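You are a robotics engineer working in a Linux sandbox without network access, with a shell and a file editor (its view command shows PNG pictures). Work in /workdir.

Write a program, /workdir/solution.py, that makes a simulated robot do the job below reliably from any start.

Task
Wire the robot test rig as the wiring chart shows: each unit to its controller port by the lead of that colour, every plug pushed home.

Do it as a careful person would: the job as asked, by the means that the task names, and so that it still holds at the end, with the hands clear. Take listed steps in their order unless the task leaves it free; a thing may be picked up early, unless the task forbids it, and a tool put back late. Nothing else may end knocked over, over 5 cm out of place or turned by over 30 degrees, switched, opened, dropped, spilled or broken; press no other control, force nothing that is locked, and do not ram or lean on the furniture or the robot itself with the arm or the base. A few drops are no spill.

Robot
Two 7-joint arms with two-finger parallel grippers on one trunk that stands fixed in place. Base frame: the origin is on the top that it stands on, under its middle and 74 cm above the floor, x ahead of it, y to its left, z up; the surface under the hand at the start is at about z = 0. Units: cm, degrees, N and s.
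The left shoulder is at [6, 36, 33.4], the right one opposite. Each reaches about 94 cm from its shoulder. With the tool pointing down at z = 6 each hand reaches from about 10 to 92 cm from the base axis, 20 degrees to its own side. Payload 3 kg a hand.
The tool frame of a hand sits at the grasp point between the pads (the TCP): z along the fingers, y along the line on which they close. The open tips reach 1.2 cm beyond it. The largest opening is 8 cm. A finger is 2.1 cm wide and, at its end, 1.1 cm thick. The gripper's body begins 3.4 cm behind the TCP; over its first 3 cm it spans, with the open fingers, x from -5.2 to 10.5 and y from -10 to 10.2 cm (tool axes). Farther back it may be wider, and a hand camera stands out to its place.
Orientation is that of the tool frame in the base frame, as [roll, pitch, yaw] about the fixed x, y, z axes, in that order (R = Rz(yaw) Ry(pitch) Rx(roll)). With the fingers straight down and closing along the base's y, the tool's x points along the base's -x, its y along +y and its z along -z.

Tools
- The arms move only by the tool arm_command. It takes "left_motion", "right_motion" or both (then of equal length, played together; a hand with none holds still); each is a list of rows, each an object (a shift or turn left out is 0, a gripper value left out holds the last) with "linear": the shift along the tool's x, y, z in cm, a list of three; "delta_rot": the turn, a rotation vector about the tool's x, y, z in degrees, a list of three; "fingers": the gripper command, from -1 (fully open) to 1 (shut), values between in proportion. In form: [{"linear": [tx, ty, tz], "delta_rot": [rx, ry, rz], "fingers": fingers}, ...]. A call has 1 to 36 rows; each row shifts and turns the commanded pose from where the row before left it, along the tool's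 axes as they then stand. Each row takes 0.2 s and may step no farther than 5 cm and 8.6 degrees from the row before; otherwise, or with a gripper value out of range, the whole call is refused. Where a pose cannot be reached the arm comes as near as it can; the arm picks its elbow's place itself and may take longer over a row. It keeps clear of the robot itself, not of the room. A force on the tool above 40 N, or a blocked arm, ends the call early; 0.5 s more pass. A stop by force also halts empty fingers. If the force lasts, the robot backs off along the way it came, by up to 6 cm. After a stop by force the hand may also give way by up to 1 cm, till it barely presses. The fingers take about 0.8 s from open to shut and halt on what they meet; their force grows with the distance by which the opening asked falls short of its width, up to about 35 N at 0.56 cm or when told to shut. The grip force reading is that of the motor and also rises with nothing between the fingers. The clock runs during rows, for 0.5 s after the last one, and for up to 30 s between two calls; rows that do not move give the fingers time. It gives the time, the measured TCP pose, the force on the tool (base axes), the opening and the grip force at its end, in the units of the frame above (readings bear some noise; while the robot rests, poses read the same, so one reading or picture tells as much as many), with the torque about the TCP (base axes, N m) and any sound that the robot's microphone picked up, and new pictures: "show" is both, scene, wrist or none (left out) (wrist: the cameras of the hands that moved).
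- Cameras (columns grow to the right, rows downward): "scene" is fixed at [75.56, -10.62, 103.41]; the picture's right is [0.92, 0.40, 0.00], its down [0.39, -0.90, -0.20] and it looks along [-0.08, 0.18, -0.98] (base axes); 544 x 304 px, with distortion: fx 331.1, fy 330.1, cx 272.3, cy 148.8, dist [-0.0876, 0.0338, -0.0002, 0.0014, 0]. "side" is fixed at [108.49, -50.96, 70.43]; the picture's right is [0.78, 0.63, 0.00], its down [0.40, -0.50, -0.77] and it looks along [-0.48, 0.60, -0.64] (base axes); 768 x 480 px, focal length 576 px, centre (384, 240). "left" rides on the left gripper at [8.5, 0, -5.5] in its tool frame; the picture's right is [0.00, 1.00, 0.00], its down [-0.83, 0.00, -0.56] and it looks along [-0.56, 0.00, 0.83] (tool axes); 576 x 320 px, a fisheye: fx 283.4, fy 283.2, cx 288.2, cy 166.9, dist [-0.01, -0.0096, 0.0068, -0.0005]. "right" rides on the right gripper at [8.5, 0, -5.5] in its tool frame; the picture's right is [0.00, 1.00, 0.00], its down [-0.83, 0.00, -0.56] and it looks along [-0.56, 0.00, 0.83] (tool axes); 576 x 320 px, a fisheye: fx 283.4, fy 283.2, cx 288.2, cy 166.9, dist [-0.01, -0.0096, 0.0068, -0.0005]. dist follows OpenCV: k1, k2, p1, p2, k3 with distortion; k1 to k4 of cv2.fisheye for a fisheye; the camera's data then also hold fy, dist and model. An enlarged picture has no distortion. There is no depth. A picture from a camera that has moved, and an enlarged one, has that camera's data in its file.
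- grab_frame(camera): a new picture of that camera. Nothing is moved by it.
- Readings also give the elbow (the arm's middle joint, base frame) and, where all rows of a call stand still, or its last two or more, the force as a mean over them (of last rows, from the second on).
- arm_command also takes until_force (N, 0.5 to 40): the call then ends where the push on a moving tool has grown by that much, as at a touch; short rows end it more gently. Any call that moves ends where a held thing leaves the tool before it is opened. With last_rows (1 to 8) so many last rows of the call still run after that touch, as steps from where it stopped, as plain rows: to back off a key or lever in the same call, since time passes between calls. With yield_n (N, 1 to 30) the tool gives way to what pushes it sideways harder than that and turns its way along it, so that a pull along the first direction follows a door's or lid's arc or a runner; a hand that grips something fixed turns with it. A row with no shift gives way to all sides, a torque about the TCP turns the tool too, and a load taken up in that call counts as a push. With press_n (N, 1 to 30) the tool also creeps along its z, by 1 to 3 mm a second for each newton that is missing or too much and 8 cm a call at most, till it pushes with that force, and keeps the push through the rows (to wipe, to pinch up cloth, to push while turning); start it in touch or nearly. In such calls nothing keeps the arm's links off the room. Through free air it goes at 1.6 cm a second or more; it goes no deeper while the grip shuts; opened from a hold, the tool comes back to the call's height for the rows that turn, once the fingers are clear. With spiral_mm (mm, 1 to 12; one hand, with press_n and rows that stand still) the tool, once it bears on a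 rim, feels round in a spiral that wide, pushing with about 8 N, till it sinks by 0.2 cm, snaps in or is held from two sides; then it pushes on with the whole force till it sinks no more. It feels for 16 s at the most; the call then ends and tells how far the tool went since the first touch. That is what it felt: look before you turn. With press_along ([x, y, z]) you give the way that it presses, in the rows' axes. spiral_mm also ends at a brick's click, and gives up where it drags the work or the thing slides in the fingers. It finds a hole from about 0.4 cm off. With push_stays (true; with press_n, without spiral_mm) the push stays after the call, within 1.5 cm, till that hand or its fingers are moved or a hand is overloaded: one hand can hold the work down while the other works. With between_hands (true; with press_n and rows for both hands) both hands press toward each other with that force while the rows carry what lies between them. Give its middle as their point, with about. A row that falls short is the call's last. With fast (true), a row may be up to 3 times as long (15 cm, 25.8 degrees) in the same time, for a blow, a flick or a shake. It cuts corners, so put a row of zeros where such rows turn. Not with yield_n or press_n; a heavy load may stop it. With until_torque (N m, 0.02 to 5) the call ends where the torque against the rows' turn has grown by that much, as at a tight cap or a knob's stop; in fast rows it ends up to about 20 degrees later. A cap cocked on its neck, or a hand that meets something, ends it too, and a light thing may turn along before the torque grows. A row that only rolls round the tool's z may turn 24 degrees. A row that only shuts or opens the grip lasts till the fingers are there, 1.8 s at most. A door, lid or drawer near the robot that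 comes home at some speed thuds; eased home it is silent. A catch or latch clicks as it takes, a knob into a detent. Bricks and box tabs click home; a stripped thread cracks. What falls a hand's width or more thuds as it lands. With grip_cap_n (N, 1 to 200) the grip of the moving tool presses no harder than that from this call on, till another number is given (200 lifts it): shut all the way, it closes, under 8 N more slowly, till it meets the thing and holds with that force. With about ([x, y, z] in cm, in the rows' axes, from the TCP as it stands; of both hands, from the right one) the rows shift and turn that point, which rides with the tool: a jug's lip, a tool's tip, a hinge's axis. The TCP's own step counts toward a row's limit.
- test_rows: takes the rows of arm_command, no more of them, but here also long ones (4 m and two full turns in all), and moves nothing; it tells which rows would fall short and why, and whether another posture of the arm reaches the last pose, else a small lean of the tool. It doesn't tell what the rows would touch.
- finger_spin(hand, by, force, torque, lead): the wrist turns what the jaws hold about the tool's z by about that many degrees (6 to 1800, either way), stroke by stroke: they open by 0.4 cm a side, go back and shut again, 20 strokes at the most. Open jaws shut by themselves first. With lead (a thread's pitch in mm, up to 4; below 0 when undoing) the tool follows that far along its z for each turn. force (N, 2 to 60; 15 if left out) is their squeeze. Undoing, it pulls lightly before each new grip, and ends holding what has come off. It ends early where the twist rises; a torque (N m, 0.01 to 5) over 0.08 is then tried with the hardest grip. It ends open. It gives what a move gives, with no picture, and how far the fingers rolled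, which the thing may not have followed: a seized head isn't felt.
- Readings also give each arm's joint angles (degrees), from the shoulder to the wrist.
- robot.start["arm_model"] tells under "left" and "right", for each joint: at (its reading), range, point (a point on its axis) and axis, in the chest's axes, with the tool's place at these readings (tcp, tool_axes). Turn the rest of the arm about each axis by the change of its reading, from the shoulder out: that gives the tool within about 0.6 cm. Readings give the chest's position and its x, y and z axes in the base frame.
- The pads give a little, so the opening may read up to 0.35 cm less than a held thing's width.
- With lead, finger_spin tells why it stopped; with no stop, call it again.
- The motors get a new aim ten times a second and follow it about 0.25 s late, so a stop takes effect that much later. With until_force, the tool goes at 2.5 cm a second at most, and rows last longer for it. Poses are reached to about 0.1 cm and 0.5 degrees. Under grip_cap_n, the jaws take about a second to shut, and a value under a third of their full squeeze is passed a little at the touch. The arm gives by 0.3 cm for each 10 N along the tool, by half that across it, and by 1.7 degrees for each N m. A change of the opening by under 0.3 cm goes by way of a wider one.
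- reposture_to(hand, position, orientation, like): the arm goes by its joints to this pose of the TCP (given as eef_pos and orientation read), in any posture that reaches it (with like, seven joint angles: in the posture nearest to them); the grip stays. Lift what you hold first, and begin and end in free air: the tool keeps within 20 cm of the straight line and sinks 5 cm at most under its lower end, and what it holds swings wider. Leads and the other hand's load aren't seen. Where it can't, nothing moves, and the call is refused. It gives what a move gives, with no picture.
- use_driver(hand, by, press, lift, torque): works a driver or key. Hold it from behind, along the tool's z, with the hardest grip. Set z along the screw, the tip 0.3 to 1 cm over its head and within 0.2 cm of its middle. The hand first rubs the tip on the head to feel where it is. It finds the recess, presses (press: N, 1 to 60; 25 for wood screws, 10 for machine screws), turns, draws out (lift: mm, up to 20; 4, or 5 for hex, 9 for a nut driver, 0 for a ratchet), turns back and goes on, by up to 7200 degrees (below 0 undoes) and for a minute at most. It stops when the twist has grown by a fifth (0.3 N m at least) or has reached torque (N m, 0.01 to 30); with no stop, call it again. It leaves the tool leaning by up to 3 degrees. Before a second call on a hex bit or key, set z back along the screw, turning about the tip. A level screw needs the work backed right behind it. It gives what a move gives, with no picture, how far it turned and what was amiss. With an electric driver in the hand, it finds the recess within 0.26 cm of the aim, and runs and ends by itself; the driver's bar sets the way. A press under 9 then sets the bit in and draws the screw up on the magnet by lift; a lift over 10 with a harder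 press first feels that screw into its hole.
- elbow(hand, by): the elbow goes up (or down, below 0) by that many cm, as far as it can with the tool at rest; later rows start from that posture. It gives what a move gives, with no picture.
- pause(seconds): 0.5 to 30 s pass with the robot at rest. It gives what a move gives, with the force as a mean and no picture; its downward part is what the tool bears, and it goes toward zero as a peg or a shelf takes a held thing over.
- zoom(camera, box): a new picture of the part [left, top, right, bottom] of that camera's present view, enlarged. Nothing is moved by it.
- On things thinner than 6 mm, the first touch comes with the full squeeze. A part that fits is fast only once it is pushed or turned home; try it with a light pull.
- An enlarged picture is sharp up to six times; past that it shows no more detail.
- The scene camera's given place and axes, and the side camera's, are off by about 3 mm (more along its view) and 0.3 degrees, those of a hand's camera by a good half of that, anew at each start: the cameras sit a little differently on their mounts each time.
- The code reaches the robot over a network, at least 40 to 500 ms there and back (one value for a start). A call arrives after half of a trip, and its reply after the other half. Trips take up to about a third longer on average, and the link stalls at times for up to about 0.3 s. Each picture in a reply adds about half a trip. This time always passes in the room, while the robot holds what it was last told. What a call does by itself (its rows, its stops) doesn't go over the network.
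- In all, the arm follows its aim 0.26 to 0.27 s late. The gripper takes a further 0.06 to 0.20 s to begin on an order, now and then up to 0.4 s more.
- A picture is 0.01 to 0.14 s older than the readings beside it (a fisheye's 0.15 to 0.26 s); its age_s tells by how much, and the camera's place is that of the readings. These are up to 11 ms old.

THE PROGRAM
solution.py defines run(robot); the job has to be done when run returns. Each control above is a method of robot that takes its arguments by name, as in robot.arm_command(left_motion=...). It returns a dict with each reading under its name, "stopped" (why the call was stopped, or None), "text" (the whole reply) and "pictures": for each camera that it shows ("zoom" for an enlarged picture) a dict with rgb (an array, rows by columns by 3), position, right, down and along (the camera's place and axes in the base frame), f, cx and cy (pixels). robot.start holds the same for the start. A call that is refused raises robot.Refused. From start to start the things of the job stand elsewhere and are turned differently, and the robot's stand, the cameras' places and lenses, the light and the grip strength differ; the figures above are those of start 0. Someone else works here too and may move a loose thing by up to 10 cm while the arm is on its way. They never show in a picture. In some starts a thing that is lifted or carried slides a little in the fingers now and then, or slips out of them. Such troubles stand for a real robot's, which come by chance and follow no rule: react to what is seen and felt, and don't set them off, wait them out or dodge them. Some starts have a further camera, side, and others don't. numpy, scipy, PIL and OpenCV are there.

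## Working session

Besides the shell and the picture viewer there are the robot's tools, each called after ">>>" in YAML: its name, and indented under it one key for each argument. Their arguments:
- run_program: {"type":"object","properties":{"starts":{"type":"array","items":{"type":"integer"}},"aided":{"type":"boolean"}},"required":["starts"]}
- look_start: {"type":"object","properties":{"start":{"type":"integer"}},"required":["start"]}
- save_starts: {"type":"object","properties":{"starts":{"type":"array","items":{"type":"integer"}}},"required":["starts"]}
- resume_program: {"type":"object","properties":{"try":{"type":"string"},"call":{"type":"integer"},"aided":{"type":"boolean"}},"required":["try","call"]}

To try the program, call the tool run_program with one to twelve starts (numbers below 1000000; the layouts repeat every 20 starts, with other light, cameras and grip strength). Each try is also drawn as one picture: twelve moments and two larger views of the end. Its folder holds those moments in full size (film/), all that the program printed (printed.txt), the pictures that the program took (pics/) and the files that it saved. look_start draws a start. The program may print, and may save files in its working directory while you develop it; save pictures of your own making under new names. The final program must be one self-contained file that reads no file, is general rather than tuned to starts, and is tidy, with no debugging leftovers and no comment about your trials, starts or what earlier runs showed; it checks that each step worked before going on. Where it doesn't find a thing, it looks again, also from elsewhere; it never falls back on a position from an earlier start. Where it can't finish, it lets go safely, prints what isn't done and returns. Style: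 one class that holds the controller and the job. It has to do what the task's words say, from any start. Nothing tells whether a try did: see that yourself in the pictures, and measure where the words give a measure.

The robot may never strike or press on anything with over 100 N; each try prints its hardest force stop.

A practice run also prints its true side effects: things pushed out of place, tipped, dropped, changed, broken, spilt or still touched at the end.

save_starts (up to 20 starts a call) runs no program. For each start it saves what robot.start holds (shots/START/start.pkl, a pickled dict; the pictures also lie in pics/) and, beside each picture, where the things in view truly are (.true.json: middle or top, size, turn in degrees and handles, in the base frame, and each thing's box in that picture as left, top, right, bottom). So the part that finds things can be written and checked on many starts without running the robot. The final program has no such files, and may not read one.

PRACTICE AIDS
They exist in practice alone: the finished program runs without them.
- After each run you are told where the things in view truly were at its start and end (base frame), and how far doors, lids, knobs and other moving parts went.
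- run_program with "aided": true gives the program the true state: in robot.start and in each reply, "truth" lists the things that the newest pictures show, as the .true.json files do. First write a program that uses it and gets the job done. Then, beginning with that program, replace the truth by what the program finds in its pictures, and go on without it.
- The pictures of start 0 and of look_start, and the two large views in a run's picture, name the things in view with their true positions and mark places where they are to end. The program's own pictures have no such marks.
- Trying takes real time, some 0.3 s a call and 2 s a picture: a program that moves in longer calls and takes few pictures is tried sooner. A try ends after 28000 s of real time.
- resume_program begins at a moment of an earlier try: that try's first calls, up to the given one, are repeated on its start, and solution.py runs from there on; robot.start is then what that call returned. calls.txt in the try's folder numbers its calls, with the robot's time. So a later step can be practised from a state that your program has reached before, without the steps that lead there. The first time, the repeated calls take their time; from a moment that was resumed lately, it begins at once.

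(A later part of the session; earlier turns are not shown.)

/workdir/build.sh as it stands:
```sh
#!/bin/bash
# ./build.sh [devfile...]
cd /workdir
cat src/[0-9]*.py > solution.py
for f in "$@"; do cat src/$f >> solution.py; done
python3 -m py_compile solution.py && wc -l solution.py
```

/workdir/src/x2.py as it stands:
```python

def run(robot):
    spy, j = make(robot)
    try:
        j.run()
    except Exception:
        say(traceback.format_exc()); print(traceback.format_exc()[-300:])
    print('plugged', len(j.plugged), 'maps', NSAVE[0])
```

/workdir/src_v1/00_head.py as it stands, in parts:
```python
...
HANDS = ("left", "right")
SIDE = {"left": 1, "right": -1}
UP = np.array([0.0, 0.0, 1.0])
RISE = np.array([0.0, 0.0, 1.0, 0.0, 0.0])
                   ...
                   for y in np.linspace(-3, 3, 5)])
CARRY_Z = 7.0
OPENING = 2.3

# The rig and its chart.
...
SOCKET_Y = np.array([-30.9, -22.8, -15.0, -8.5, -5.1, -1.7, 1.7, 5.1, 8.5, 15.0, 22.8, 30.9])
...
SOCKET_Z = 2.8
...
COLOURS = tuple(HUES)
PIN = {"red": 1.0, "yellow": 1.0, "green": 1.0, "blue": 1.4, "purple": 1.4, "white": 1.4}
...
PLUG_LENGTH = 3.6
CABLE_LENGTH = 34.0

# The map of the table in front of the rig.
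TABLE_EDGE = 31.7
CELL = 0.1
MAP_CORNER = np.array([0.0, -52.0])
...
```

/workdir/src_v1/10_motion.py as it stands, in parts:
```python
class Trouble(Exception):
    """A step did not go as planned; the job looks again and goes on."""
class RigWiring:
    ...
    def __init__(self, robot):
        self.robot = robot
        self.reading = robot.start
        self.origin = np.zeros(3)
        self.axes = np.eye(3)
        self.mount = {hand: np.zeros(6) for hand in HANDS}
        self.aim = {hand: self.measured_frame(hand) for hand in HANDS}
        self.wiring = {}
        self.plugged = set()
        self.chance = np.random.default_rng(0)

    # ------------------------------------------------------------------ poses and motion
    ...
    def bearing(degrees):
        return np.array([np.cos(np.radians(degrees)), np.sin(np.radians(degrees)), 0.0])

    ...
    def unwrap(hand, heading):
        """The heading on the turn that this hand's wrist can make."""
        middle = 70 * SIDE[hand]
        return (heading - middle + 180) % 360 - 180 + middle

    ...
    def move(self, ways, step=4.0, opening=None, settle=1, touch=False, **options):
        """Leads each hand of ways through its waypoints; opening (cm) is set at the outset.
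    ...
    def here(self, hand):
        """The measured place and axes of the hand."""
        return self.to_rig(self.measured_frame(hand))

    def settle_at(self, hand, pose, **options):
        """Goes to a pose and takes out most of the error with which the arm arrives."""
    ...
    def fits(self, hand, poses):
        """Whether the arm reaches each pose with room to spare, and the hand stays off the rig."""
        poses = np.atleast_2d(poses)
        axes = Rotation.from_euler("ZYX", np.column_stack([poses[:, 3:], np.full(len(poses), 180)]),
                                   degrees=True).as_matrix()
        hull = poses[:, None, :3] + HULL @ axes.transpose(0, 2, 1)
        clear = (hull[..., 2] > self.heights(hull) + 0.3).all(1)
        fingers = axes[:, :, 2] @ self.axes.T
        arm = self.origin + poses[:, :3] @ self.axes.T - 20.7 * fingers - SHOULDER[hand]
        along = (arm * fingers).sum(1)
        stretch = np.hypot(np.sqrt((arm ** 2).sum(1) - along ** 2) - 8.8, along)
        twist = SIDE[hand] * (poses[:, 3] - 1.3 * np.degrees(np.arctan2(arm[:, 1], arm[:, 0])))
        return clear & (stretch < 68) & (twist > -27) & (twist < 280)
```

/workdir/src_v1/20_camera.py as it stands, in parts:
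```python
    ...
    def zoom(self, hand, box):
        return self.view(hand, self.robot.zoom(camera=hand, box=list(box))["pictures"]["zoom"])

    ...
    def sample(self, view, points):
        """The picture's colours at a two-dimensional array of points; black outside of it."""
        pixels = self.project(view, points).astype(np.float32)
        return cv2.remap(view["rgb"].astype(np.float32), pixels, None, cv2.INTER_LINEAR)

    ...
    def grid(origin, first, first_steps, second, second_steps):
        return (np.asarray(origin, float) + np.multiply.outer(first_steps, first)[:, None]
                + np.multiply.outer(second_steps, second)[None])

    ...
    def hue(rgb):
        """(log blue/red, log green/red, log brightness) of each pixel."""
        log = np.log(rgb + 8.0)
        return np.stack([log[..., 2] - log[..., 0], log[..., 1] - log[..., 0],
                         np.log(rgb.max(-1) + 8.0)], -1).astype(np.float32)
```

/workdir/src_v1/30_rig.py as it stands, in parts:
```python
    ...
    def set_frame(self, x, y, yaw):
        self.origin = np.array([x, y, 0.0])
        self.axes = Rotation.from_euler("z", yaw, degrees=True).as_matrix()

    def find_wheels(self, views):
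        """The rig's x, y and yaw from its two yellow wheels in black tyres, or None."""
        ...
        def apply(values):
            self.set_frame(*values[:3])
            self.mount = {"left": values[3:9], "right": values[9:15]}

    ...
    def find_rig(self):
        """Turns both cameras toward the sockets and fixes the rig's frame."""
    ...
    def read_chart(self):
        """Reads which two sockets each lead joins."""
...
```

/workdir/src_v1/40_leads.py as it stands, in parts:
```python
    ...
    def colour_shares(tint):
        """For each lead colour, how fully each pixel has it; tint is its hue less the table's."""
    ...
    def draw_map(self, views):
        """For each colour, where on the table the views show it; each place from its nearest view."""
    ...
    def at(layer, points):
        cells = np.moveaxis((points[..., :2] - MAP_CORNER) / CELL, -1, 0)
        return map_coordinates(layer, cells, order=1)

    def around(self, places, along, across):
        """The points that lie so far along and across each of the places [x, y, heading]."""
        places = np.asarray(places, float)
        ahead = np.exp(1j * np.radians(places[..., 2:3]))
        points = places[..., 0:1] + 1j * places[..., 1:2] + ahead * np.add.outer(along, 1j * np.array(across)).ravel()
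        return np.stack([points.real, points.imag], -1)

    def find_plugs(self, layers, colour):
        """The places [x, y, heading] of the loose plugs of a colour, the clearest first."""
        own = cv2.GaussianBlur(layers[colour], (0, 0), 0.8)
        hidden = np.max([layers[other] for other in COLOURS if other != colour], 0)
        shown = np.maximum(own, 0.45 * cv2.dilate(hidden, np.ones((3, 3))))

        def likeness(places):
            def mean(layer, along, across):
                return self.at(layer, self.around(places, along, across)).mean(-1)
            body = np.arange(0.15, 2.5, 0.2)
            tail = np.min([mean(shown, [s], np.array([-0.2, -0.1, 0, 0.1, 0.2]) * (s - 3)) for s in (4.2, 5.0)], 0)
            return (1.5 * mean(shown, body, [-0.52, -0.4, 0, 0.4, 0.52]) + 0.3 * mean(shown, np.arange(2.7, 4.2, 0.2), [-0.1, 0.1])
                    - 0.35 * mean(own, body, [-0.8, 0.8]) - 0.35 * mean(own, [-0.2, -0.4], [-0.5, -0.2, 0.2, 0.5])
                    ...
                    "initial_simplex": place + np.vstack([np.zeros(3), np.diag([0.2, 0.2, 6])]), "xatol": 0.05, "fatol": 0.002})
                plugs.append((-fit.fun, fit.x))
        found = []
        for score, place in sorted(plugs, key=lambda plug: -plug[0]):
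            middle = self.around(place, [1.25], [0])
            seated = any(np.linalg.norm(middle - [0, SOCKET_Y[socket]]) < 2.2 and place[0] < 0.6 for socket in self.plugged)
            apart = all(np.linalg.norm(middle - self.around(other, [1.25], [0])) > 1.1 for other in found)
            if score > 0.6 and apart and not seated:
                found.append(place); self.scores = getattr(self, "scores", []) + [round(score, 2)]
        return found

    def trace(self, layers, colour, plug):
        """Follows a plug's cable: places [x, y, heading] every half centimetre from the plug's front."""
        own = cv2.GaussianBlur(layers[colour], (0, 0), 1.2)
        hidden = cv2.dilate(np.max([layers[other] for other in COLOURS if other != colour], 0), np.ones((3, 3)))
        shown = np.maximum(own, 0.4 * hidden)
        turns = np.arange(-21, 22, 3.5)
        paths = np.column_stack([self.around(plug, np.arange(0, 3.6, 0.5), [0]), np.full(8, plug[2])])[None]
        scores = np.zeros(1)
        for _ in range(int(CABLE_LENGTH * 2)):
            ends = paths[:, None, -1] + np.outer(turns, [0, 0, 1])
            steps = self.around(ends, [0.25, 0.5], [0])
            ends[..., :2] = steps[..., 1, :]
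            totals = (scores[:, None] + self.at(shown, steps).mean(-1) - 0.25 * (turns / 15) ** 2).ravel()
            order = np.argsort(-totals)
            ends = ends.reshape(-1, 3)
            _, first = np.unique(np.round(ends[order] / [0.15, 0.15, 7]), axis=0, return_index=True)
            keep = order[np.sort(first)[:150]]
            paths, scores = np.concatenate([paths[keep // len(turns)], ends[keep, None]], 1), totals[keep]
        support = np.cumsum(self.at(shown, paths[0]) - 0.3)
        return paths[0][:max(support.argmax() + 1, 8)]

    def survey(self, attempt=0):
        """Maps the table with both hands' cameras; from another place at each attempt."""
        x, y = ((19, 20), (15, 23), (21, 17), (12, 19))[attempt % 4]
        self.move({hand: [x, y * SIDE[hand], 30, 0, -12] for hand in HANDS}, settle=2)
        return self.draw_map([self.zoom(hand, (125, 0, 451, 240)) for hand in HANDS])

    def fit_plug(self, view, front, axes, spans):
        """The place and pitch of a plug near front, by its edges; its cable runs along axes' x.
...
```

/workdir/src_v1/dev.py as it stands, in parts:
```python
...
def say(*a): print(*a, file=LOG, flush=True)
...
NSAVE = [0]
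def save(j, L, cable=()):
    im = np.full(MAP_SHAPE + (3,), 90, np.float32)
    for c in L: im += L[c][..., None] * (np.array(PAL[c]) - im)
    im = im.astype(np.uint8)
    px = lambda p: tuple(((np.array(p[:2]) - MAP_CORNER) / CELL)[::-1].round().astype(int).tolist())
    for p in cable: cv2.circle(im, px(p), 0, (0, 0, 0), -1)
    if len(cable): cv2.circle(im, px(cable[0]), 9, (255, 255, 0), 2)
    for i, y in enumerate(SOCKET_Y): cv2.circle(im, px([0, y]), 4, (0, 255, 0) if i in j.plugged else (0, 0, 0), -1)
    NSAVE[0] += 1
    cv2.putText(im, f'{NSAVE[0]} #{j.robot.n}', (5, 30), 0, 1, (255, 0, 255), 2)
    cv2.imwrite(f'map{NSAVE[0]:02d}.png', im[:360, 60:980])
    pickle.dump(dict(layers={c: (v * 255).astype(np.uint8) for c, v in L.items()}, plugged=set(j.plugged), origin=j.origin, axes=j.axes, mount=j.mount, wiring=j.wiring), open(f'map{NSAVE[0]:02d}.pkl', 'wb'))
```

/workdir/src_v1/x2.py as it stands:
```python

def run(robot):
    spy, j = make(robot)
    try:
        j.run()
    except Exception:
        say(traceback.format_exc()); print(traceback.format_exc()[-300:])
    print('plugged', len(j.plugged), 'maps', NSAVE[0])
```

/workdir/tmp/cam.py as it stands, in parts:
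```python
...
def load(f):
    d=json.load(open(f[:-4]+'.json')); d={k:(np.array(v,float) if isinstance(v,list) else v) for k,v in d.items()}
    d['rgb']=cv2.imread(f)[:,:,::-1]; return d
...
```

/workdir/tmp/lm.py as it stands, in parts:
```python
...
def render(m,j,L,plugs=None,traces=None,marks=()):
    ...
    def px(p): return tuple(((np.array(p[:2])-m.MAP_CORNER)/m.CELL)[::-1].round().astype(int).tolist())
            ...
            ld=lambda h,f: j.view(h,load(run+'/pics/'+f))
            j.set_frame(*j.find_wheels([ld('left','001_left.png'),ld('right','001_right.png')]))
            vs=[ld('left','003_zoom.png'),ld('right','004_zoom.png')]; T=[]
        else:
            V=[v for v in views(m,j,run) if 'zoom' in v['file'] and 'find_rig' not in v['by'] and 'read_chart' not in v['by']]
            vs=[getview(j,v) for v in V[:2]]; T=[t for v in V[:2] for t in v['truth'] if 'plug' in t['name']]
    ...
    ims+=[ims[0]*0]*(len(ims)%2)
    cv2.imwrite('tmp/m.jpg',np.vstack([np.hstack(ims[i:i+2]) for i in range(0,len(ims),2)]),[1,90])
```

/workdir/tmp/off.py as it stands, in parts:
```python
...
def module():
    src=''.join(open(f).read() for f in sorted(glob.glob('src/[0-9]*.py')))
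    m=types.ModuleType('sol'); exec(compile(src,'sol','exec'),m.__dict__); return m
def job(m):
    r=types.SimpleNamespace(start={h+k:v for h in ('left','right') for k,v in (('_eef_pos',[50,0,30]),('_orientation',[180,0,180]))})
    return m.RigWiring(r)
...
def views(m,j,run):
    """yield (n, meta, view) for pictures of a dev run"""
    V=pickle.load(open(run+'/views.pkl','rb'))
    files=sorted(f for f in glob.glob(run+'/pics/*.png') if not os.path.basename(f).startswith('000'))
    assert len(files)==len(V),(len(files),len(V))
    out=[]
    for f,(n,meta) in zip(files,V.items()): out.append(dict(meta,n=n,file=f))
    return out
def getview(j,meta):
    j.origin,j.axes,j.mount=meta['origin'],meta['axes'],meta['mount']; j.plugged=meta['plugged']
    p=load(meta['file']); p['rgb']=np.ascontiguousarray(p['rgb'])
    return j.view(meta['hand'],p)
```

```bash
cd /workdir && cat > src/50_handle.py <<'EOF'

    # ------------------------------------------------------------------ gripping and letting go

    @staticmethod
    def other(hand):
        return HANDS[1 - HANDS.index(hand)]

    def grip_poses(self, hand, places, tilt, along=1.5):
        """The poses that grip what lies on the table so far along each place [x, y, heading]."""
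        places = np.atleast_2d(places)
        return np.column_stack([self.around(places, [along], [0])[:, 0], np.full(len(places), GRIP_Z + 0.0145 * tilt),
                                self.unwrap(hand, places[:, 2]), np.full(len(places), tilt)])

    @staticmethod
    def foreign(layers, colour):
        return np.max([layers[other] for other in COLOURS if other != colour], 0)

    def clutter(self, layers, places, along, inner, opening):
        """How much cable (cm2) lies where the fingers would come down and close around each place."""
        taken = np.max(list(layers.values()), 0)
        across = np.arange(inner, opening / 2 + 1.5, CELL)
        points = self.around(places, along + np.arange(-1.5, 1.25, CELL), np.r_[-across, across])
        return np.clip(2 * self.at(taken, points) - 0.6, 0, 1).sum(-1) * CELL ** 2

    def is_clear(self, layers, colour, plug):
        """Whether a plug can be gripped without another lead's cable."""
        body = self.around(plug, np.arange(0.3, 2.8, CELL), np.arange(-0.4, 0.5, CELL))
        covered = (self.at(self.foreign(layers, colour), body) > 0.6).sum()
        return covered < 8 and self.clutter(layers, plug, 1.5, 0.95, PLUG_OPENING) < 0.15

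    def look_closely(self, hand, place):
        """Takes the hand over a place on the table and maps what lies around it."""
        pose = self.grip_poses(hand, place, 0, along=0.5)[0] + 12 * RISE
        self.move({hand: [[*pose[:2], 20, *pose[3:]], pose], self.other(hand): self.rest(self.other(hand))}, opening=8)
        return self.draw_map([self.zoom(hand, (188, 10, 388, 210))])

    def refind_plug(self, layers, colour, plug):
        """A plug's place in a close map."""
        near = [found for found in self.find_plugs(layers, colour) if np.linalg.norm(found[:2] - plug[:2]) < 2]
        if not near:
            raise Trouble("the plug is no longer there")
        found = min(near, key=lambda found: np.linalg.norm(found[:2] - plug[:2]))
        return found + 0.25 * self.bearing(found[2])

    def refind_cable(self, layers, colour, place):
        """The place on a cable in a close map that lies beside the given one."""
        own = cv2.GaussianBlur(layers[colour], (0, 0), 1.5)
        offsets = np.arange(-0.8, 0.81, 0.05)
        places = np.column_stack([self.around(place, [0], offsets), np.full(len(offsets), place[2])])
        shown = self.at(own, self.around(places, np.arange(-0.8, 0.9, 0.2), [0])).mean(-1)
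        if shown.max() < 0.35:
            raise Trouble("the cable is no longer there")
        return places[np.argmax(shown - 0.1 * abs(offsets))]

    def grip(self, hand, pose, opening, widths):
        """Comes down around something and shuts the fingers; its width has to lie within widths."""
        self.move({hand: pose + 6 * RISE}, opening=opening)
        self.settle_at(hand, pose + 1.8 * RISE)
        for above, step in ((0.4, 0.35), (0.0, 0.1)):
            sink = self.here(hand)[0][2] - pose[2] - above
            touched = self.move({hand: self.pose(hand) - sink * RISE}, step=step, touch=True, until_force=4)
            if touched:
                break
        if self.here(hand)[0][2] > pose[2] + 0.5:
            raise Trouble("the fingers came down on something")
        if touched or self.here(hand)[0][2] < pose[2] - 0.05:
            self.move({hand: self.pose(hand) + 0.1 * RISE})
        self.move({hand: self.pose(hand)}, opening=0)
        if not widths[0] < self.reading[hand + "_width"] < widths[1]:
            raise Trouble("the grip missed")

    def carry(self, hand, way):
        """Takes what is held through the waypoints, and gives up where the lead catches."""
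        self.move({hand: way}, step=2.5, until_force=5)

    def let_go(self, hand):
        """Opens the fingers a little and draws the hand back along them; wide open if they catch."""
        self.move({hand: self.pose(hand)}, opening=PLUG_OPENING, touch=True)
        pose = self.pose(hand)
        back = np.array([*self.bearing(pose[3])[:2] * np.tan(np.radians(pose[4])), 1, 0, 0])
        top = pose + 3 * back + max(8 - pose[2], 1) * RISE
        if self.move({hand: [pose + back * [1.2, 1.2, 0.6, 0, 0], pose + 3 * back, top]}, step=1.5, touch=True, until_force=5):
            self.move({hand: self.pose(hand)}, opening=8, touch=True)
            self.move({hand: top}, step=1.5, touch=True, until_force=8)

    def recover(self):
        """Lays down whatever a hand holds and takes it up from the table."""
        for hand in HANDS:
            if 0.1 < self.reading[hand + "_width"] < 1.5:
                pose = self.pose(hand)
                pose[0] = max(pose[0], 9)
                self.move({hand: pose}, step=1.0, touch=True, until_force=5)
                pose = self.pose(hand)
                self.move({hand: pose + (2.4 - pose[2]) * RISE}, step=1.0, touch=True, until_force=5)
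            if self.pose(hand)[2] < 11:
                self.let_go(hand)

    # ------------------------------------------------------------------ plugging in

    @staticmethod
    def socket_pose(socket, out, tilt):
        return np.array([out + 1.5, SOCKET_Y[socket], SOCKET_Z + 0.87, 0, tilt])

    def serves(self, hand, socket, tilt):
        return self.fits(hand, [self.socket_pose(socket, 0.2, tilt), self.socket_pose(socket, 5, tilt)]).all()

    def nearer_first(self, socket):
        return HANDS[::1 if self.origin[1] + SOCKET_Y[socket] > 0 else -1]

    def inserter(self, plug, socket):
        """The hand and tilt with which a plug can be taken to its socket, or None."""
        for hand in self.nearer_first(socket):
            for tilt in (17, 21):
                pose = self.grip_poses(hand, plug, tilt)[0]
                if self.serves(hand, socket, tilt) and self.fits(hand, pose).all() and abs(pose[3]) < 170:
                    return hand, tilt
        return None

    def insertable(self, plugs, socket):
        """For each place of a plug, whether it could be taken to its socket even if it lay a little off."""
        result = np.zeros(len(plugs), bool)
        for hand in HANDS:
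            if self.serves(hand, socket, 21):
                result |= np.all([self.fits(hand, self.grip_poses(hand, plugs + [x, 0, turn * SIDE[hand]], 17))
                                  for x, turn in ((1.5, -15), (-1.5, 0))], 0)
        return result

    def held_plug(self, hand):
        """How the plug sits in the hand: its front from the TCP, in axes that lie level, and its pitch."""
        position, axes = self.here(hand)
        level = Rotation.from_euler("z", np.arctan2(axes[1, 0], axes[0, 0])).as_matrix()
        view = self.zoom(hand, (228, 200, 348, 320))
        front, pitch, sharpness = self.fit_plug(view, position + level @ [-1.5, 0, -0.95], level, (1.0, 0.2, 0.8, 15))
        if sharpness < 0.4:
            raise Trouble("the plug is not seen in the hand")
        return (front - position) @ level * [1, 0, 1], pitch

    def plug_in(self, hand, tilt, colour, plug, socket):
        """Takes a plug from the table and pushes it home; tells whether it lay free to be taken."""
        layers = self.look_closely(hand, plug)
        plug = self.refind_plug(layers, colour, plug)
        pose = self.grip_poses(hand, plug, tilt)[0]
        if not (self.is_clear(layers, colour, plug) and self.fits(hand, pose).all()):
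            return False
        self.grip(hand, pose, PLUG_OPENING, (0.9, 1.4))
        raised = pose + (CARRY_Z - pose[2]) * RISE
        before = self.socket_pose(socket, 4.5, tilt)
        above = before + (CARRY_Z - before[2]) * RISE
        midway = (raised + 2 * above) / 3
        midway[0] = 8
        self.carry(hand, [raised, midway, above, before + RISE])
        self.push_home(hand, colour, socket)
        return True

    def push_home(self, hand, colour, socket):
        """Aims the held plug at its socket, presses until it is fast and lets go."""
        mouth = np.array([0, SOCKET_Y[socket], SOCKET_Z])
        for force in (22, 28, 34):
            offset, pitch = self.held_plug(hand)
            say("held", offset, round(pitch, 1))
            pose = self.pose(hand)
            tilt = np.clip(pose[4] - pitch, 15, 30) if abs(pitch) > 4 else max(pose[4], 16)
            offset = Rotation.from_euler("y", tilt - pose[4], degrees=True).apply(offset)
            home = np.array([*(mouth - offset), 0, tilt])
            self.settle_at(hand, home + [PIN[colour] + 0.6, 0, 0, 0, 0])
            if self.press(hand, force, home):
                self.plugged.add(socket)
                self.let_go(hand)
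                return
            self.move({hand: self.pose(hand) + [2.5, 0, 0, 0, 0]}, step=0.5)
            self.move({hand: home + [4.5, 0, 0.6, 0, 0]})
        raise Trouble("the plug did not go in")

    def press(self, hand, force, home):
        """Presses the held plug into the socket before it; tells whether it is home and fast."""
        inward = self.here(hand)[1].T @ [-1, 0, 0]
        self.move({hand: self.pose(hand)}, touch=True, press_n=force, press_along=inward.tolist(), spiral_mm=4)
        snapped = "snap" in self.reading["text"]
        say("pressed", self.here(hand)[0] - home[:3], snapped)
        if not snapped and self.here(hand)[0][0] > home[0] + 0.1:
            return False
        self.move({hand: self.pose(hand) + [0.4, 0, 0, 0, 0]}, step=0.04, touch=True, until_force=3)
        return "force on the tool changed" in (self.reading["stopped"] or "")

    def inspect(self, hand, colour, socket):
        """How far a plug stands out of its socket, or None if it is not there."""
        mouth = np.array([0, SOCKET_Y[socket], SOCKET_Z])
        self.move({hand: [3, mouth[1], 13, 0, 0], self.other(hand): self.rest(self.other(hand))}, opening=8, settle=2)
        view = self.zoom(hand, (228, 110, 348, 230))
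        front, _, sharpness = self.fit_plug(view, mouth + [0.5, 0, 0], np.eye(3), (0.9, 0.2, 0.03, 3))
        table = np.median(self.hue(self.sample(view, self.grid(
            [1.5, mouth[1], 0], [1, 0, 0], np.arange(0, 3, 0.2), [0, 1, 0], np.arange(-4, 4, 0.2)))), (0, 1))
        body = self.grid(front + 0.6 * UP, [1, 0, 0], np.arange(0.5, 2.4, 0.1), [0, 1, 0], np.arange(-0.3, 0.4, 0.1))
        share = self.colour_shares(self.hue(self.sample(view, body)) - table)[colour].mean()
        say("note", socket, colour, np.round(front - mouth, 2), round(sharpness, 2), round(share, 2))
        return front[0] if sharpness > 0.35 and share > 0.3 else None
EOF
cat > src/55_lay.py <<'EOF'

    # ------------------------------------------------------------------ laying a lead out

    def room(self, layer):
        """How far each place on the map is from anything in a layer."""
        return distance_transform_edt(layer < 0.5) * CELL

    def grips(self, layers, colour, cable, indices, costs):
        """For each hand and way round, the best of these places on a lead: (cost, hand, index, flip)."""
        indices = np.array(indices)
        places = cable[indices]
        crowd = self.clutter(layers, places, 0, 0.55, CABLE_OPENING)
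        crowd += 0.3 * (self.at(layers[colour], self.around(places, [-0.8, -0.4, 0, 0.4, 0.8], [0])) < 0.4).sum(-1)
        crowd[indices < 8] = 0 if self.is_clear(layers, colour, cable[0]) else 5
        costs = costs + 40 * crowd + 10 * np.maximum(places[:, 0] - TABLE_EDGE + 0.5, 0)
        for hand in HANDS:
            for flip in (0, 180):
                poses = self.grip_poses(hand, places + [0, 0, flip], 0, 0)
                total = np.where(self.fits(hand, poses), costs + 0.005 * abs(poses[:, 3]), np.inf)
                if total.min() < np.inf:
                    yield total.min(), hand, indices[total.argmin()], flip

    def lay(self, hand, colour, cable, index, flip, way):
        """Grips a lead at a place on its course, takes it through the waypoints and lets go."""
        place = cable[index] + [0, 0, flip]
        layers = self.look_closely(hand, place)
        if index < 8:
            plug = self.refind_plug(layers, colour, cable[0])
            pose = self.grip_poses(hand, plug + [0, 0, flip], 0, index / 2 * np.cos(np.radians(flip)))[0]
            pose[3] += 360 * np.round((self.pose(hand)[3] - pose[3]) / 360)
            self.grip(hand, pose, PLUG_OPENING, (0.9, 1.4))
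        else:
            self.grip(hand, self.grip_poses(hand, self.refind_cable(layers, colour, place), 0, 0)[0], CABLE_OPENING, (0.1, 0.7))
        self.carry(hand, way[:-1])
        self.move({hand: way[-1]}, step=0.5, touch=True, until_force=4)
        self.let_go(hand)

    def laying_way(self, start, end, heading, hanging, trailing):
        """Waypoints that lift a lead till it hangs free and then draw it out along heading to end."""
        ahead = np.r_[self.bearing(heading), 0, 0]
        behind = end - (trailing + 2) * ahead
        lifted = start + (hanging + 3) * RISE
        lifted[0] = min(lifted[0], 23)
        return np.array([start + 3 * RISE, lifted, behind + (hanging + 3) * RISE, behind + (trailing + 1) * RISE,
                         behind + 0.62 * trailing * (ahead + RISE) + 1.5 * RISE, end - ahead + 2.2 * RISE, end + 0.9 * RISE])

    def strain(self, bends, socket):
        """How far a lead's bend has to move when one plug goes to this socket."""
        return abs(np.linalg.norm(bends[..., :2] - [0, SOCKET_Y[socket]], axis=-1) - LEG)

    def plan_layout(self, layers, colour, cable):
        """How to lay a loose lead along the rig, so that one plug can be put in while the other stays.

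        The bend is to lie before one socket, and both plugs free on the table before the other.
        Gives the plan's cost and the arguments for lay.
        """
        room = self.room(self.foreign(layers, colour))
        goals, costs = [], []
        for side, (first, second) in ((-1, self.wiring[colour]), (1, self.wiring[colour][::-1])):
            bends = np.stack(np.meshgrid(np.arange(17, 27, 1.5), np.arange(-36, 36.1, 1.5),
                                         side * np.arange(55, 101, 15.0)), -1).reshape(-1, 3)
            bends[:, :2] += self.chance.uniform(-0.7, 0.7, 2)
            cost = self.strain(bends, first)
            for socket, across in ((first, side * BEND_RADIUS), (second, -side * BEND_RADIUS)):
                plugs = np.column_stack([self.around(bends, [-LEG], [across])[:, 0], bends[:, 2]])
                space = self.at(room, self.around(plugs, [0.5, 2.5], [0])).min(-1)
                cost += (15 * ~self.insertable(plugs, socket) + 3 * np.maximum(4.5 - space, 0)
                         + 0.4 * np.maximum(16 - plugs[:, 0], 0) + 10 * np.maximum(plugs[:, 0] - 26, 0))
            goals.append(bends)
            costs.append(cost)
        goals, costs = np.concatenate(goals), np.concatenate(costs)
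        curl = np.sign(cable[-1, 2] - cable[0, 2] + 1e-6)
        indices = np.arange(min(14, len(cable) - 1), min(68, len(cable)))
        best = (np.inf, None)
        for cost, hand, index, flip in self.grips(layers, colour, cable, indices, 0.8 * abs(indices - LEAD_LENGTH) / 2):
            beyond = (index - LEAD_LENGTH) / 2
            angle = np.clip(beyond / BEND_RADIUS, -np.pi / 2, np.pi / 2)
            back = abs(beyond) - BEND_RADIUS * (abs(angle) - 1 + np.cos(angle))
            points = self.around(goals, [-back], [curl * BEND_RADIUS * np.sin(angle)])[:, 0]
            ends = self.grip_poses(hand, np.column_stack([points, goals[:, 2] + curl * (90 + np.degrees(angle)) + flip]), 0, 0)
            behind = np.column_stack([self.around(goals, [-back - LEG - 2], [0])[:, 0], ends[:, 2:] + [LEG, 0, 0]])
            total = np.where(self.fits(hand, ends) & self.fits(hand, behind), cost + costs, np.inf)
            if total.min() < best[0]:
                start = self.grip_poses(hand, cable[index] + [0, 0, flip], 0, 0)[0]
                way = self.laying_way(start, ends[total.argmin()], goals[total.argmin(), 2], LEG + abs(beyond), LEG)
                best = (total.min(), (hand, colour, cable, index, flip, way))
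        return best

    def plan_shift(self, layers, colour, cable, socket, anchor):
        """How to lay one plug free and within reach, while the lead's other end stays at anchor.

        Gives the plan's cost and the arguments for lay.
        """
        rest = layers[colour].copy()
        cells = np.round((cable[:30, 1::-1] - MAP_CORNER[::-1]) / CELL).astype(np.int32)
        room = self.room(np.maximum(self.foreign(layers, colour), cv2.polylines(rest, [cells], False, 0.0, 17)))
        goals = np.stack(np.meshgrid(np.arange(6, 26.1, 1.0), np.arange(-40, 40.1, 1.0), [-20.0, 0.0, 20.0]), -1).reshape(-1, 3)
        goals[:, :2] += self.chance.uniform(-0.5, 0.5, 2)
        goals = goals[abs(np.linalg.norm(goals[:, :2] - anchor, axis=1) - 21) < 11]
        costs = 0.1 * abs(goals[:, 2])
        toward = anchor - goals[:, :2]
        side = 1 if socket == self.wiring[colour][1] else -1
        goals[:, 2] += np.degrees(np.arctan2(toward[:, 1], toward[:, 0]) + side * np.arccos(np.linalg.norm(toward, axis=1) / (2 * LEG)))
        travel = np.linalg.norm(goals[:, :2] - cable[0, :2], axis=1)
        space = self.at(room, self.around(goals, [0.5, 2.5], [0])).min(-1)
        costs += (0.2 * travel + 0.1 * abs(goals[:, 1] - SOCKET_Y[socket]) + 8 * np.maximum(4 - space, 0)
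                  + 40 * ~self.insertable(goals, socket) + 2 * np.maximum(4 - travel, 0) + 0.4 * np.maximum(15 - goals[:, 0], 0))
        indices = np.array([3, *range(10, min(len(cable), 44))])
        best = (np.inf, None)
        for cost, hand, index, flip in self.grips(layers, colour, cable, indices, 0.6 * indices):
            along = index / 2
            ends = self.grip_poses(hand, goals + [0, 0, flip], 0, along * np.cos(np.radians(flip)))
            total = np.where(self.fits(hand, ends) & (ends[:, 0] < TABLE_EDGE - 3), cost + costs, np.inf)
            if total.min() < best[0]:
                start = self.grip_poses(hand, cable[index] + [0, 0, flip], 0, 0)[0]
                way = self.laying_way(start, ends[total.argmin()], goals[total.argmin(), 2], min(along + 1, 10), min(along - 1, 8))
                self.keep_slack(way, np.array([anchor[0] + PLUG_LENGTH, anchor[1], SOCKET_Z]), LEAD_LENGTH - along - PLUG_LENGTH - 4)
                best = (total.min(), (hand, colour, cable, index, flip, way))
        return best

    @staticmethod
    def keep_slack(way, anchor, length):
        """Draws waypoints toward an anchor where they are farther from it than length."""
        offsets = way[1:, :2] - anchor[:2]
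        allowed = np.sqrt(length ** 2 - (way[1:, 2] - anchor[2]) ** 2)
        way[1:, :2] = anchor[:2] + offsets * np.minimum(allowed / np.linalg.norm(offsets, axis=1), 1)[:, None]
EOF
cat > src/60_job.py <<'EOF'

    # ------------------------------------------------------------------ the job

    def open_sockets(self, colour):
        return [socket for socket in self.wiring[colour] if socket not in self.plugged]

    def courses(self, layers, colour):
        """A lead's course from each of its loose plugs that is in sight."""
        plugs = self.find_plugs(layers, colour)[:len(self.open_sockets(colour))]
        return [self.trace(layers, colour, plug) for plug in plugs]

    def crossings(self, layers, colour, cable):
        """Roughly how often other loose leads lie over a lead."""
        above = [layers[other] for other in COLOURS if other != colour and self.open_sockets(other)]
        points = self.around(cable[2:], np.arange(0, 0.5, CELL), [0])
        hidden = self.at(np.max(above + [0 * layers[colour]], 0), points) - self.at(layers[colour], points)
        return np.clip(2 * hidden, 0, 1).sum() * CELL / 0.4

    def next_lead(self, layers, colours):
        """The lead that lies on top and can best be laid out."""
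        def cost(colour):
            cables = self.courses(layers, colour)
            if not cables:
                return 60 + 3 * self.rounds[colour]
            cable = max(cables, key=len)
            laying = self.plan_layout(layers, colour, cable)[0] if len(self.open_sockets(colour)) == 2 else -10
            say("cost", colour, round(laying, 1), round(self.crossings(layers, colour, cable), 1))
            return min(laying, 40) + 12 * min(self.crossings(layers, colour, cable), 2) + 3 * self.rounds[colour]
        return min(colours, key=cost)

    def inner_end(self, colour, cables):
        """Of a loose lead: the course from the plug that goes in first, its socket and the other socket.

        The two ends keep their sides, so that the lead is not twisted, and the plug on the side
        to which the bend points goes first.
        """
        bends = [cable[-1, 2] - cable[0, 2] for cable in cables]
        if len(cables) == 1:
            left_first, cable = bends[0] < 0, cables[0]
        else:
            right, left = cables if bends[0] > bends[1] else cables[::-1]
            left_first = np.sin(np.radians(right[0, 2])) + np.sin(np.radians(left[0, 2])) > 0
            cable = left if left_first else right
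        return cable, *self.wiring[colour][::-1 if left_first else 1]

    def advance(self, layers, colour):
        """Takes the next step with a lead: lays it out, frees a plug or puts one in."""
        cables = self.courses(layers, colour)
        in_sight = bool(cables)
        sockets = self.open_sockets(colour)
        if len(sockets) == 1:
            anchor = np.array([0, SOCKET_Y[sum(self.wiring[colour]) - sockets[0]]])
            cable, socket = cables[0] if in_sight else self.stretch(layers, colour, anchor), sockets[0]
        else:
            cables = cables or [self.stretch(layers, colour, np.zeros(2))]
            cable, socket, second = self.inner_end(colour, cables)
            anchor = cable[-1, :2]
            ready = (len(cables) == 2 and self.strain(cable[min(41, len(cable) - 1)], socket) < 4 + 2 * self.rounds[colour]
                     and all(self.inserter(course[0], socket if course is cable else second) for course in cables))
            if not in_sight or not ready and self.rounds[colour] % 5 < 3:
                cost, plan = self.plan_layout(layers, colour, max(cables, key=len))
                if plan:
                    say("==", colour, "LAY", *[c[0] for c in cables], round(cost, 1), plan[0], plan[3] / 2, plan[5][-1])
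                    save(self, layers, plan[2], plan[5])
                    return self.lay(*plan)
        choice = in_sight and self.is_clear(layers, colour, cable[0]) and self.inserter(cable[0], socket)
        say("==", colour, "to", socket, cable[0], choice, self.is_clear(layers, colour, cable[0]))
        if choice:
            save(self, layers, cable)
        if choice and self.plug_in(*choice, colour, cable[0], socket):
            return None
        cost, plan = self.plan_shift(layers, colour, cable, socket, anchor)
        if not choice:
            save(self, layers, cable, plan[5] if plan else ())
        if not plan:
            raise Trouble("the lead cannot be gripped anywhere")
        say("note SHIFT", round(cost, 1), plan[0], plan[3] / 2, plan[5][-1])
        return self.lay(*plan)

    def check(self):
        """Looks at every plug, and takes those that are not home off the record."""
        for socket in sorted(self.plugged):
            colour = next(colour for colour in COLOURS if socket in self.wiring[colour])
            gap = self.inspect(self.nearer_first(socket)[0], colour, socket)

    def wire(self):
        colour, setbacks = None, 0
        for _ in range(32):
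            colours = [name for name in COLOURS if self.open_sockets(name)]
            if not colours:
                return
            try:
                layers = self.survey(setbacks)
                if colour not in colours or self.rounds[colour] % 7 == 0:
                    colour = self.next_lead(layers, colours)
                try:
                    self.advance(layers, colour)
                finally:
                    self.rounds[colour] += 1
                setbacks = 0
            except Trouble as trouble:
                say("TROUBLE", trouble)
                setbacks += 1
                self.recover()

    def run(self):
        self.find_rig()
        self.read_chart()
        self.wire()
        save(self, self.survey())
        self.check()
        self.move({hand: self.rest(hand) for hand in HANDS})
EOF
python3 - <<'E'
import re
p='/workdir/src/00_head.py'; s=open(p).read()
s=s.replace("CARRY_Z = 7.0\nOPENING = 2.3\n","GRIP_Z = 1.29\nCARRY_Z = 7.0\nPLUG_OPENING = 2.3\nCABLE_OPENING = 1.6\n")
s=s.replace("CABLE_LENGTH = 34.0\n","CABLE_LENGTH = 34.0\nLEAD_LENGTH = CABLE_LENGTH + 2 * PLUG_LENGTH\nLEG = 19.3\nBEND_RADIUS = 2.9\n")
s=s.replace("        self.plugged = set()\n","        self.plugged = set()\n        self.rounds = dict.fromkeys(COLOURS, 0)\n")
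open(p,'w').write(s)
p='/workdir/src/10_motion.py'; s=open(p).read()
s=s.replace("stretch < 68)","stretch < 69)")
open(p,'w').write(s)
p='/workdir/src/40_leads.py'; s=open(p).read()
s=s.replace('found.append(place); self.scores = getattr(self, "scores", []) + [round(score, 2)]','found.append(place)')
s=s.replace('''        hidden = np.max([layers[other] for other in COLOURS if other != colour], 0)
        shown = np.maximum(own, 0.45 * cv2.dilate(hidden, np.ones((3, 3))))''','''        shown = np.maximum(own, 0.45 * cv2.dilate(self.foreign(layers, colour), np.ones((3, 3))))''')
s=s.replace('''        hidden = cv2.dilate(np.max([layers[other] for other in COLOURS if other != colour], 0), np.ones((3, 3)))
        shown = np.maximum(own, 0.4 * hidden)''','''        shown = np.maximum(own, 0.4 * cv2.dilate(self.foreign(layers, colour), np.ones((3, 3))))''')
s=s.replace('''    def survey(self''','''    def stretch(self, layers, colour, anchor):
        """The course of a lead whose plugs are hidden, from its visible end farther from anchor."""
        own = cv2.GaussianBlur(layers[colour], (0, 0), 2.0)
        own[:int(6 / CELL)] = own[int((TABLE_EDGE - 1) / CELL):] = 0
        seed = MAP_CORNER + CELL * np.array(np.unravel_index(own.argmax(), own.shape))
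        places = np.array([[*seed, heading] for heading in range(0, 180, 10)])
        place = places[self.at(own, self.around(places, np.arange(-2, 2.1, 0.5), [0])).sum(-1).argmax()]
        courses = []
        for _ in range(3):
            place = place + [0, 0, 180]
            courses.append(self.trace(layers, colour, place - 3.5 * self.bearing(place[2])))
            place = courses[-1][-1]
        if len(courses[-1]) < 20:
            raise Trouble(f"the {colour} lead is not in sight")
        return max(courses[1:], key=lambda course: np.linalg.norm(course[0, :2] - anchor))

    def survey(self''')
s=s.replace("((19, 20), (15, 23), (21, 17), (12, 19))","((19, 20), (15, 23), (21, 17), (16, 30))")
s=s.replace("30, 0, -12] for hand in HANDS}, settle=2)","30, 0, -12] for hand in HANDS}, opening=8, settle=2)")
open(p,'w').write(s)
p='/workdir/src/dev.py'; s=open(p).read()
s=s.replace("def save(j, L, cable=()):","def save(j, L, cable=(), way=()):")
s=s.replace("    for i, y in enumerate(SOCKET_Y): cv2.circle","    for a, b in zip(way[:-1], way[1:]): cv2.line(im, px(a), px(b), (255, 128, 255), 1)\n    if len(way): cv2.circle(im, px(way[-1]), 4, (255, 128, 255), -1)\n    for i, y in enumerate(SOCKET_Y): cv2.circle")
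open(p,'w').write(s)
E
cat > tmp/pl.py <<'EOF'
from off import *
from lm import render
m=module(); np.set_printoptions(precision=1,suppress=True)
ims=[]
W=dict(red=[0,3],yellow=[1,5],blue=[2,7],white=[4,9],green=[6,10],purple=[8,11])
for run in sys.argv[1:]:
    j=job(m); j.wiring=W
    if '006_' in run:
        ld=lambda h,f: j.view(h,load(run+'/pics/'+f))
        j.set_frame(*j.find_wheels([ld('left','001_left.png'),ld('right','001_right.png')]))
        vs=[ld('left','003_zoom.png'),ld('right','004_zoom.png')]
    else:
        V=[v for v in views(m,j,run) if 'zoom' in v['file'] and 'find_rig' not in v['by'] and 'read_chart' not in v['by']]
        vs=[getview(j,v) for v in V[:2]]
    L=j.draw_map(vs); out=[]; m.say=lambda *a: out.append(f'{a[1][0]}{a[2]}/{a[3]}')
    t0=time.time(); c=j.next_lead(L,list(m.COLOURS)); t1=time.time()
    cab=max(j.courses(L,c),key=len); cost,plan=j.plan_layout(L,c,cab)
    print(run[9:],*out,c,plan[0],plan[3]/2,plan[4],plan[5][0][3].round(),plan[5][-1],f'{t1-t0:.1f}s')
    im=render(m,j,L,[],[cab]); px=lambda p: tuple(((np.array(p[:2])-m.MAP_CORNER)/m.CELL)[::-1].round().astype(int).tolist())
    for a,b in zip(plan[5][:-1],plan[5][1:]): cv2.line(im,px(a),px(b),(255,128,255),2)
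    cv2.circle(im,px(plan[5][-1]),6,(255,128,255),-1)
    cv2.putText(im,run[5:],(5,390),0,1,(255,0,255),2); ims.append(im)
ims+=[ims[0]*0]*(-len(ims)%3)
cv2.imwrite('tmp/m.jpg',cv2.resize(np.vstack([np.hstack(ims[i:i+3]) for i in range(0,len(ims),3)]),None,fx=.45,fy=.45,interpolation=cv2.INTER_AREA),[1,90])
EOF
python3 tmp/pl.py runs/006_* runs/007_*
```

```text
Traceback (most recent call last):
  File "/workdir/tmp/pl.py", line 16, in <module>
    t0=time.time(); c=j.next_lead(L,list(m.COLOURS)); t1=time.time()
                      ~~~~~~~~~~~^^^^^^^^^^^^^^^^^^^
  File "sol", line 920, in next_lead
  File "sol", line 919, in cost
AttributeError: 'RigWiring' object has no attribute 'rounds'. Did you mean: 'around'?
```

```bash
cd /workdir && sed -i 's/^        self.plugged = set()$/        self.plugged = set()\n        self.rounds = dict.fromkeys(COLOURS, 0)/' src/10_motion.py && grep -n "self.rounds =" src/*.py; python3 tmp/pl.py runs/006_* runs/007_*
```

```text
src/10_motion.py:18:        self.rounds = dict.fromkeys(COLOURS, 0)
start1 r1.6/0.0 y0.6/0.0 g0.5/0.0 b2.3/0.0 p6.8/0.0 w2.7/0.0 green left 20.5 0 69.0 [ 17.8  15.7   2.2 188.    0. ] 2.6s
start12 r8.7/9.0 y0.4/0.0 g2.2/0.0 b5.9/0.0 p19.0/0.0 w1.0/1.2999999523162842 yellow right 20.5 0 -56.0 [  17.3  -31.7    2.2 -188.     0. ] 2.5s
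start16 r11.7/0.0 y1.6/0.0 g8.0/0.0 b13.9/0.0 p24.9/0.0 w11.9/3.799999952316284 yellow right 21.0 180 -91.0 [  17.6  -31.7    2.2 -182.1    0. ] 2.3s
start17 r13.3/2.4000000953674316 y0.4/0.0 g3.2/0.0 b45.7/0.0 p29.6/0.0 w4.7/1.399999976158142 yellow right 20.5 0 -34.0 [  17.3  -31.7    2.2 -188.     0. ] 2.4s
start19 r8.5/0.0 y4.3/0.0 g13.7/0.5 b6.2/0.0 p17.8/0.0 w1.3/0.0 white left 20.5 0 -33.0 [19.1 17.2  2.2 12.   0. ] 2.3s
start2 r7.9/2.299999952316284 y1.7/1.7999999523162842 g23.9/0.0 b16.3/1.5 p26.6/0.0 w1.3/0.0 white right 19.5 0 -42.0 [16.7  6.3  2.2 31.7  0. ] 2.7s
start25 r1.4/1.0 y0.6/0.0 g2.5/0.0 b2.7/0.0 p17.2/0.0 w5.7/2.799999952316284 yellow right 20.5 0 -53.0 [  17.3  -31.7    2.2 -188.     0. ] 2.4s
start33 r12.1/0.0 y4.6/0.0 g1.5/0.0 b10.2/3.5999999046325684 p23.7/0.0 w1.5/0.0 white right 19.0 0 -41.0 [16.3  6.   2.2 41.6  0. ] 2.4s
start4 r6.6/0.0 y8.3/2.299999952316284 g7.9/1.7000000476837158 b5.1/2.799999952316284 p38.7/2.299999952316284 w1.6/0.0 white right 20.5 0 -74.0 [17.6  6.7  2.2 12.   0. ] 2.8s
start51 r5.2/0.0 y16.1/3.0999999046325684 g1.3/0.0 b4.8/0.0 p21.1/0.0 w3.9/0.0 green left 20.0 0 -21.0 [ 19.3   5.8   2.2 181.9   0. ] 2.5s
start7 r3.2/0.0 y4.1/2.5999999046325684 g12.7/0.0 b8.5/0.0 p16.9/0.0 w2.7/0.0 white left 21.0 0 26.0 [ 18.8  12.6   2.2 197.9   0. ] 2.4s
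start9 r17.8/0.0 y0.8/0.0 g9.5/0.0 b13.9/0.0 p13.1/0.0 w1.5/0.0 yellow left 21.0 0 96.0 [ 17.6 -31.7   2.2  -2.1   0. ] 2.7s
start0 r5.4/2.0 y8.4/2.299999952316284 g9.4/0.0 b9.2/0.0 p31.0/0.0 w0.3/0.0 white right 20.5 0 34.0 [  17.8    6.7    2.2 -172.     0. ] 2.6s
start10 r3.7/0.0 y0.4/0.0 g19.8/0.0 b11.2/1.0 p21.7/0.0 w0.9/0.0 yellow left 20.5 0 -53.0 [ 17.3 -31.7   2.2 172.    0. ] 2.5s
start3 r8.2/0.0 y3.9/0.0 g11.9/3.799999952316284 b11.8/1.7000000476837158 p24.6/0.0 w0.6/0.0 white left 20.5 0 89.0 [ 19.3  12.7   2.2 188.    0. ] 2.4s
start5 r2.2/4.099999904632568 y1.9/0.0 g2.6/0.0 b3.4/0.0 p14.9/0.0 w5.3/3.5 yellow right 21.5 180 -99.0 [  18.1  -31.7    2.2 -172.2    0. ] 2.4s
start6 r5.8/0.0 y2.8/1.2000000476837158 g8.7/0.0 b2.5/0.0 p21.5/10.199999809265137 w4.7/0.8999999761581421 blue left 20.5 0 77.0 [17.1 -4.7  2.2  3.   0. ] 2.4s
start8 r3.5/0.0 y9.2/0.0 g3.2/0.0 b5.4/0.0 p22.5/0.0 w1.6/0.0 white right 19.5 0 -27.0 [16.7  7.8  2.2 31.7  0. ] 2.5s
```

```bash
cd /workdir && python3 - <<'E'
p='/workdir/src/55_lay.py'; s=open(p).read()
s=s.replace("""                         + 0.4 * np.maximum(16 - plugs[:, 0], 0) + 10 * np.maximum(plugs[:, 0] - 26, 0))
""","""                         + 0.4 * np.maximum(16 - plugs[:, 0], 0) + 10 * np.maximum(plugs[:, 0] - 26, 0)
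                         + 0.6 * np.maximum(np.hypot(plugs[:, 0], plugs[:, 1] - SOCKET_Y[first]) - 29, 0))
""")
open(p,'w').write(s)
E
cat > tmp/ev.py <<'EOF'
import sys,re
for run in sys.argv[1:]:
    print(run); n=0; line=''
    def tidy(l):
        l=re.sub(r'\s+',' ',l); l=re.sub(r"(-?\d+)\.\d*",r"\1",l.replace("'","").replace('True','T').replace('False','F').replace('left','L').replace('right','R')); return l.replace('[ ','[').replace(' ]',']')
    insp=[]
    for l in open(run+'/log.txt'):
        l=l.strip()
        if l.startswith('=='):
            if line: print(line)
            n+=1; line=f'{n}{tidy(l[2:])}'
        elif l.startswith('held'):
            v=[float(x) for x in re.findall(r'-?\d+\.\d*',l)]
            if abs(v[0]+1.5)>.35 or abs(v[2]+.9)>.3 or abs(v[3])>3: line+=f' held{v[0]},{v[2]},{v[3]}'
        elif l.startswith('pressed'): line+=(' snap' if 'True' in l else ' NOSNAP'+l[9:].split()[0])
        elif l.startswith('TROUBLE'): line+=' !!'+l[8:].split(';')[0].replace('stopped in ','').replace('the force on the tool ','F ')[:60]
        elif 'passed its limit' in l or 'blocked' in l: line+=' **LIMIT'+l.split()[0]
        elif 'heard: pop' in l: line+=' **POP'+l.split()[0]
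        elif 'REFUSED' in l or 'Error' in l: line+=' **'+l[:100]
        elif l.startswith('note SHIFT'): line+=' '+tidy(l[5:])
        elif l.startswith('note'): insp.append(re.sub(r'\s+',' ',l[5:]))
        elif l.startswith('#') and ' t=' in l: t=l.split()[1]
    print(line); print(t,'; '.join(insp))
EOF
./build.sh dev.py x2.py
```

```text
1069 solution.py
```

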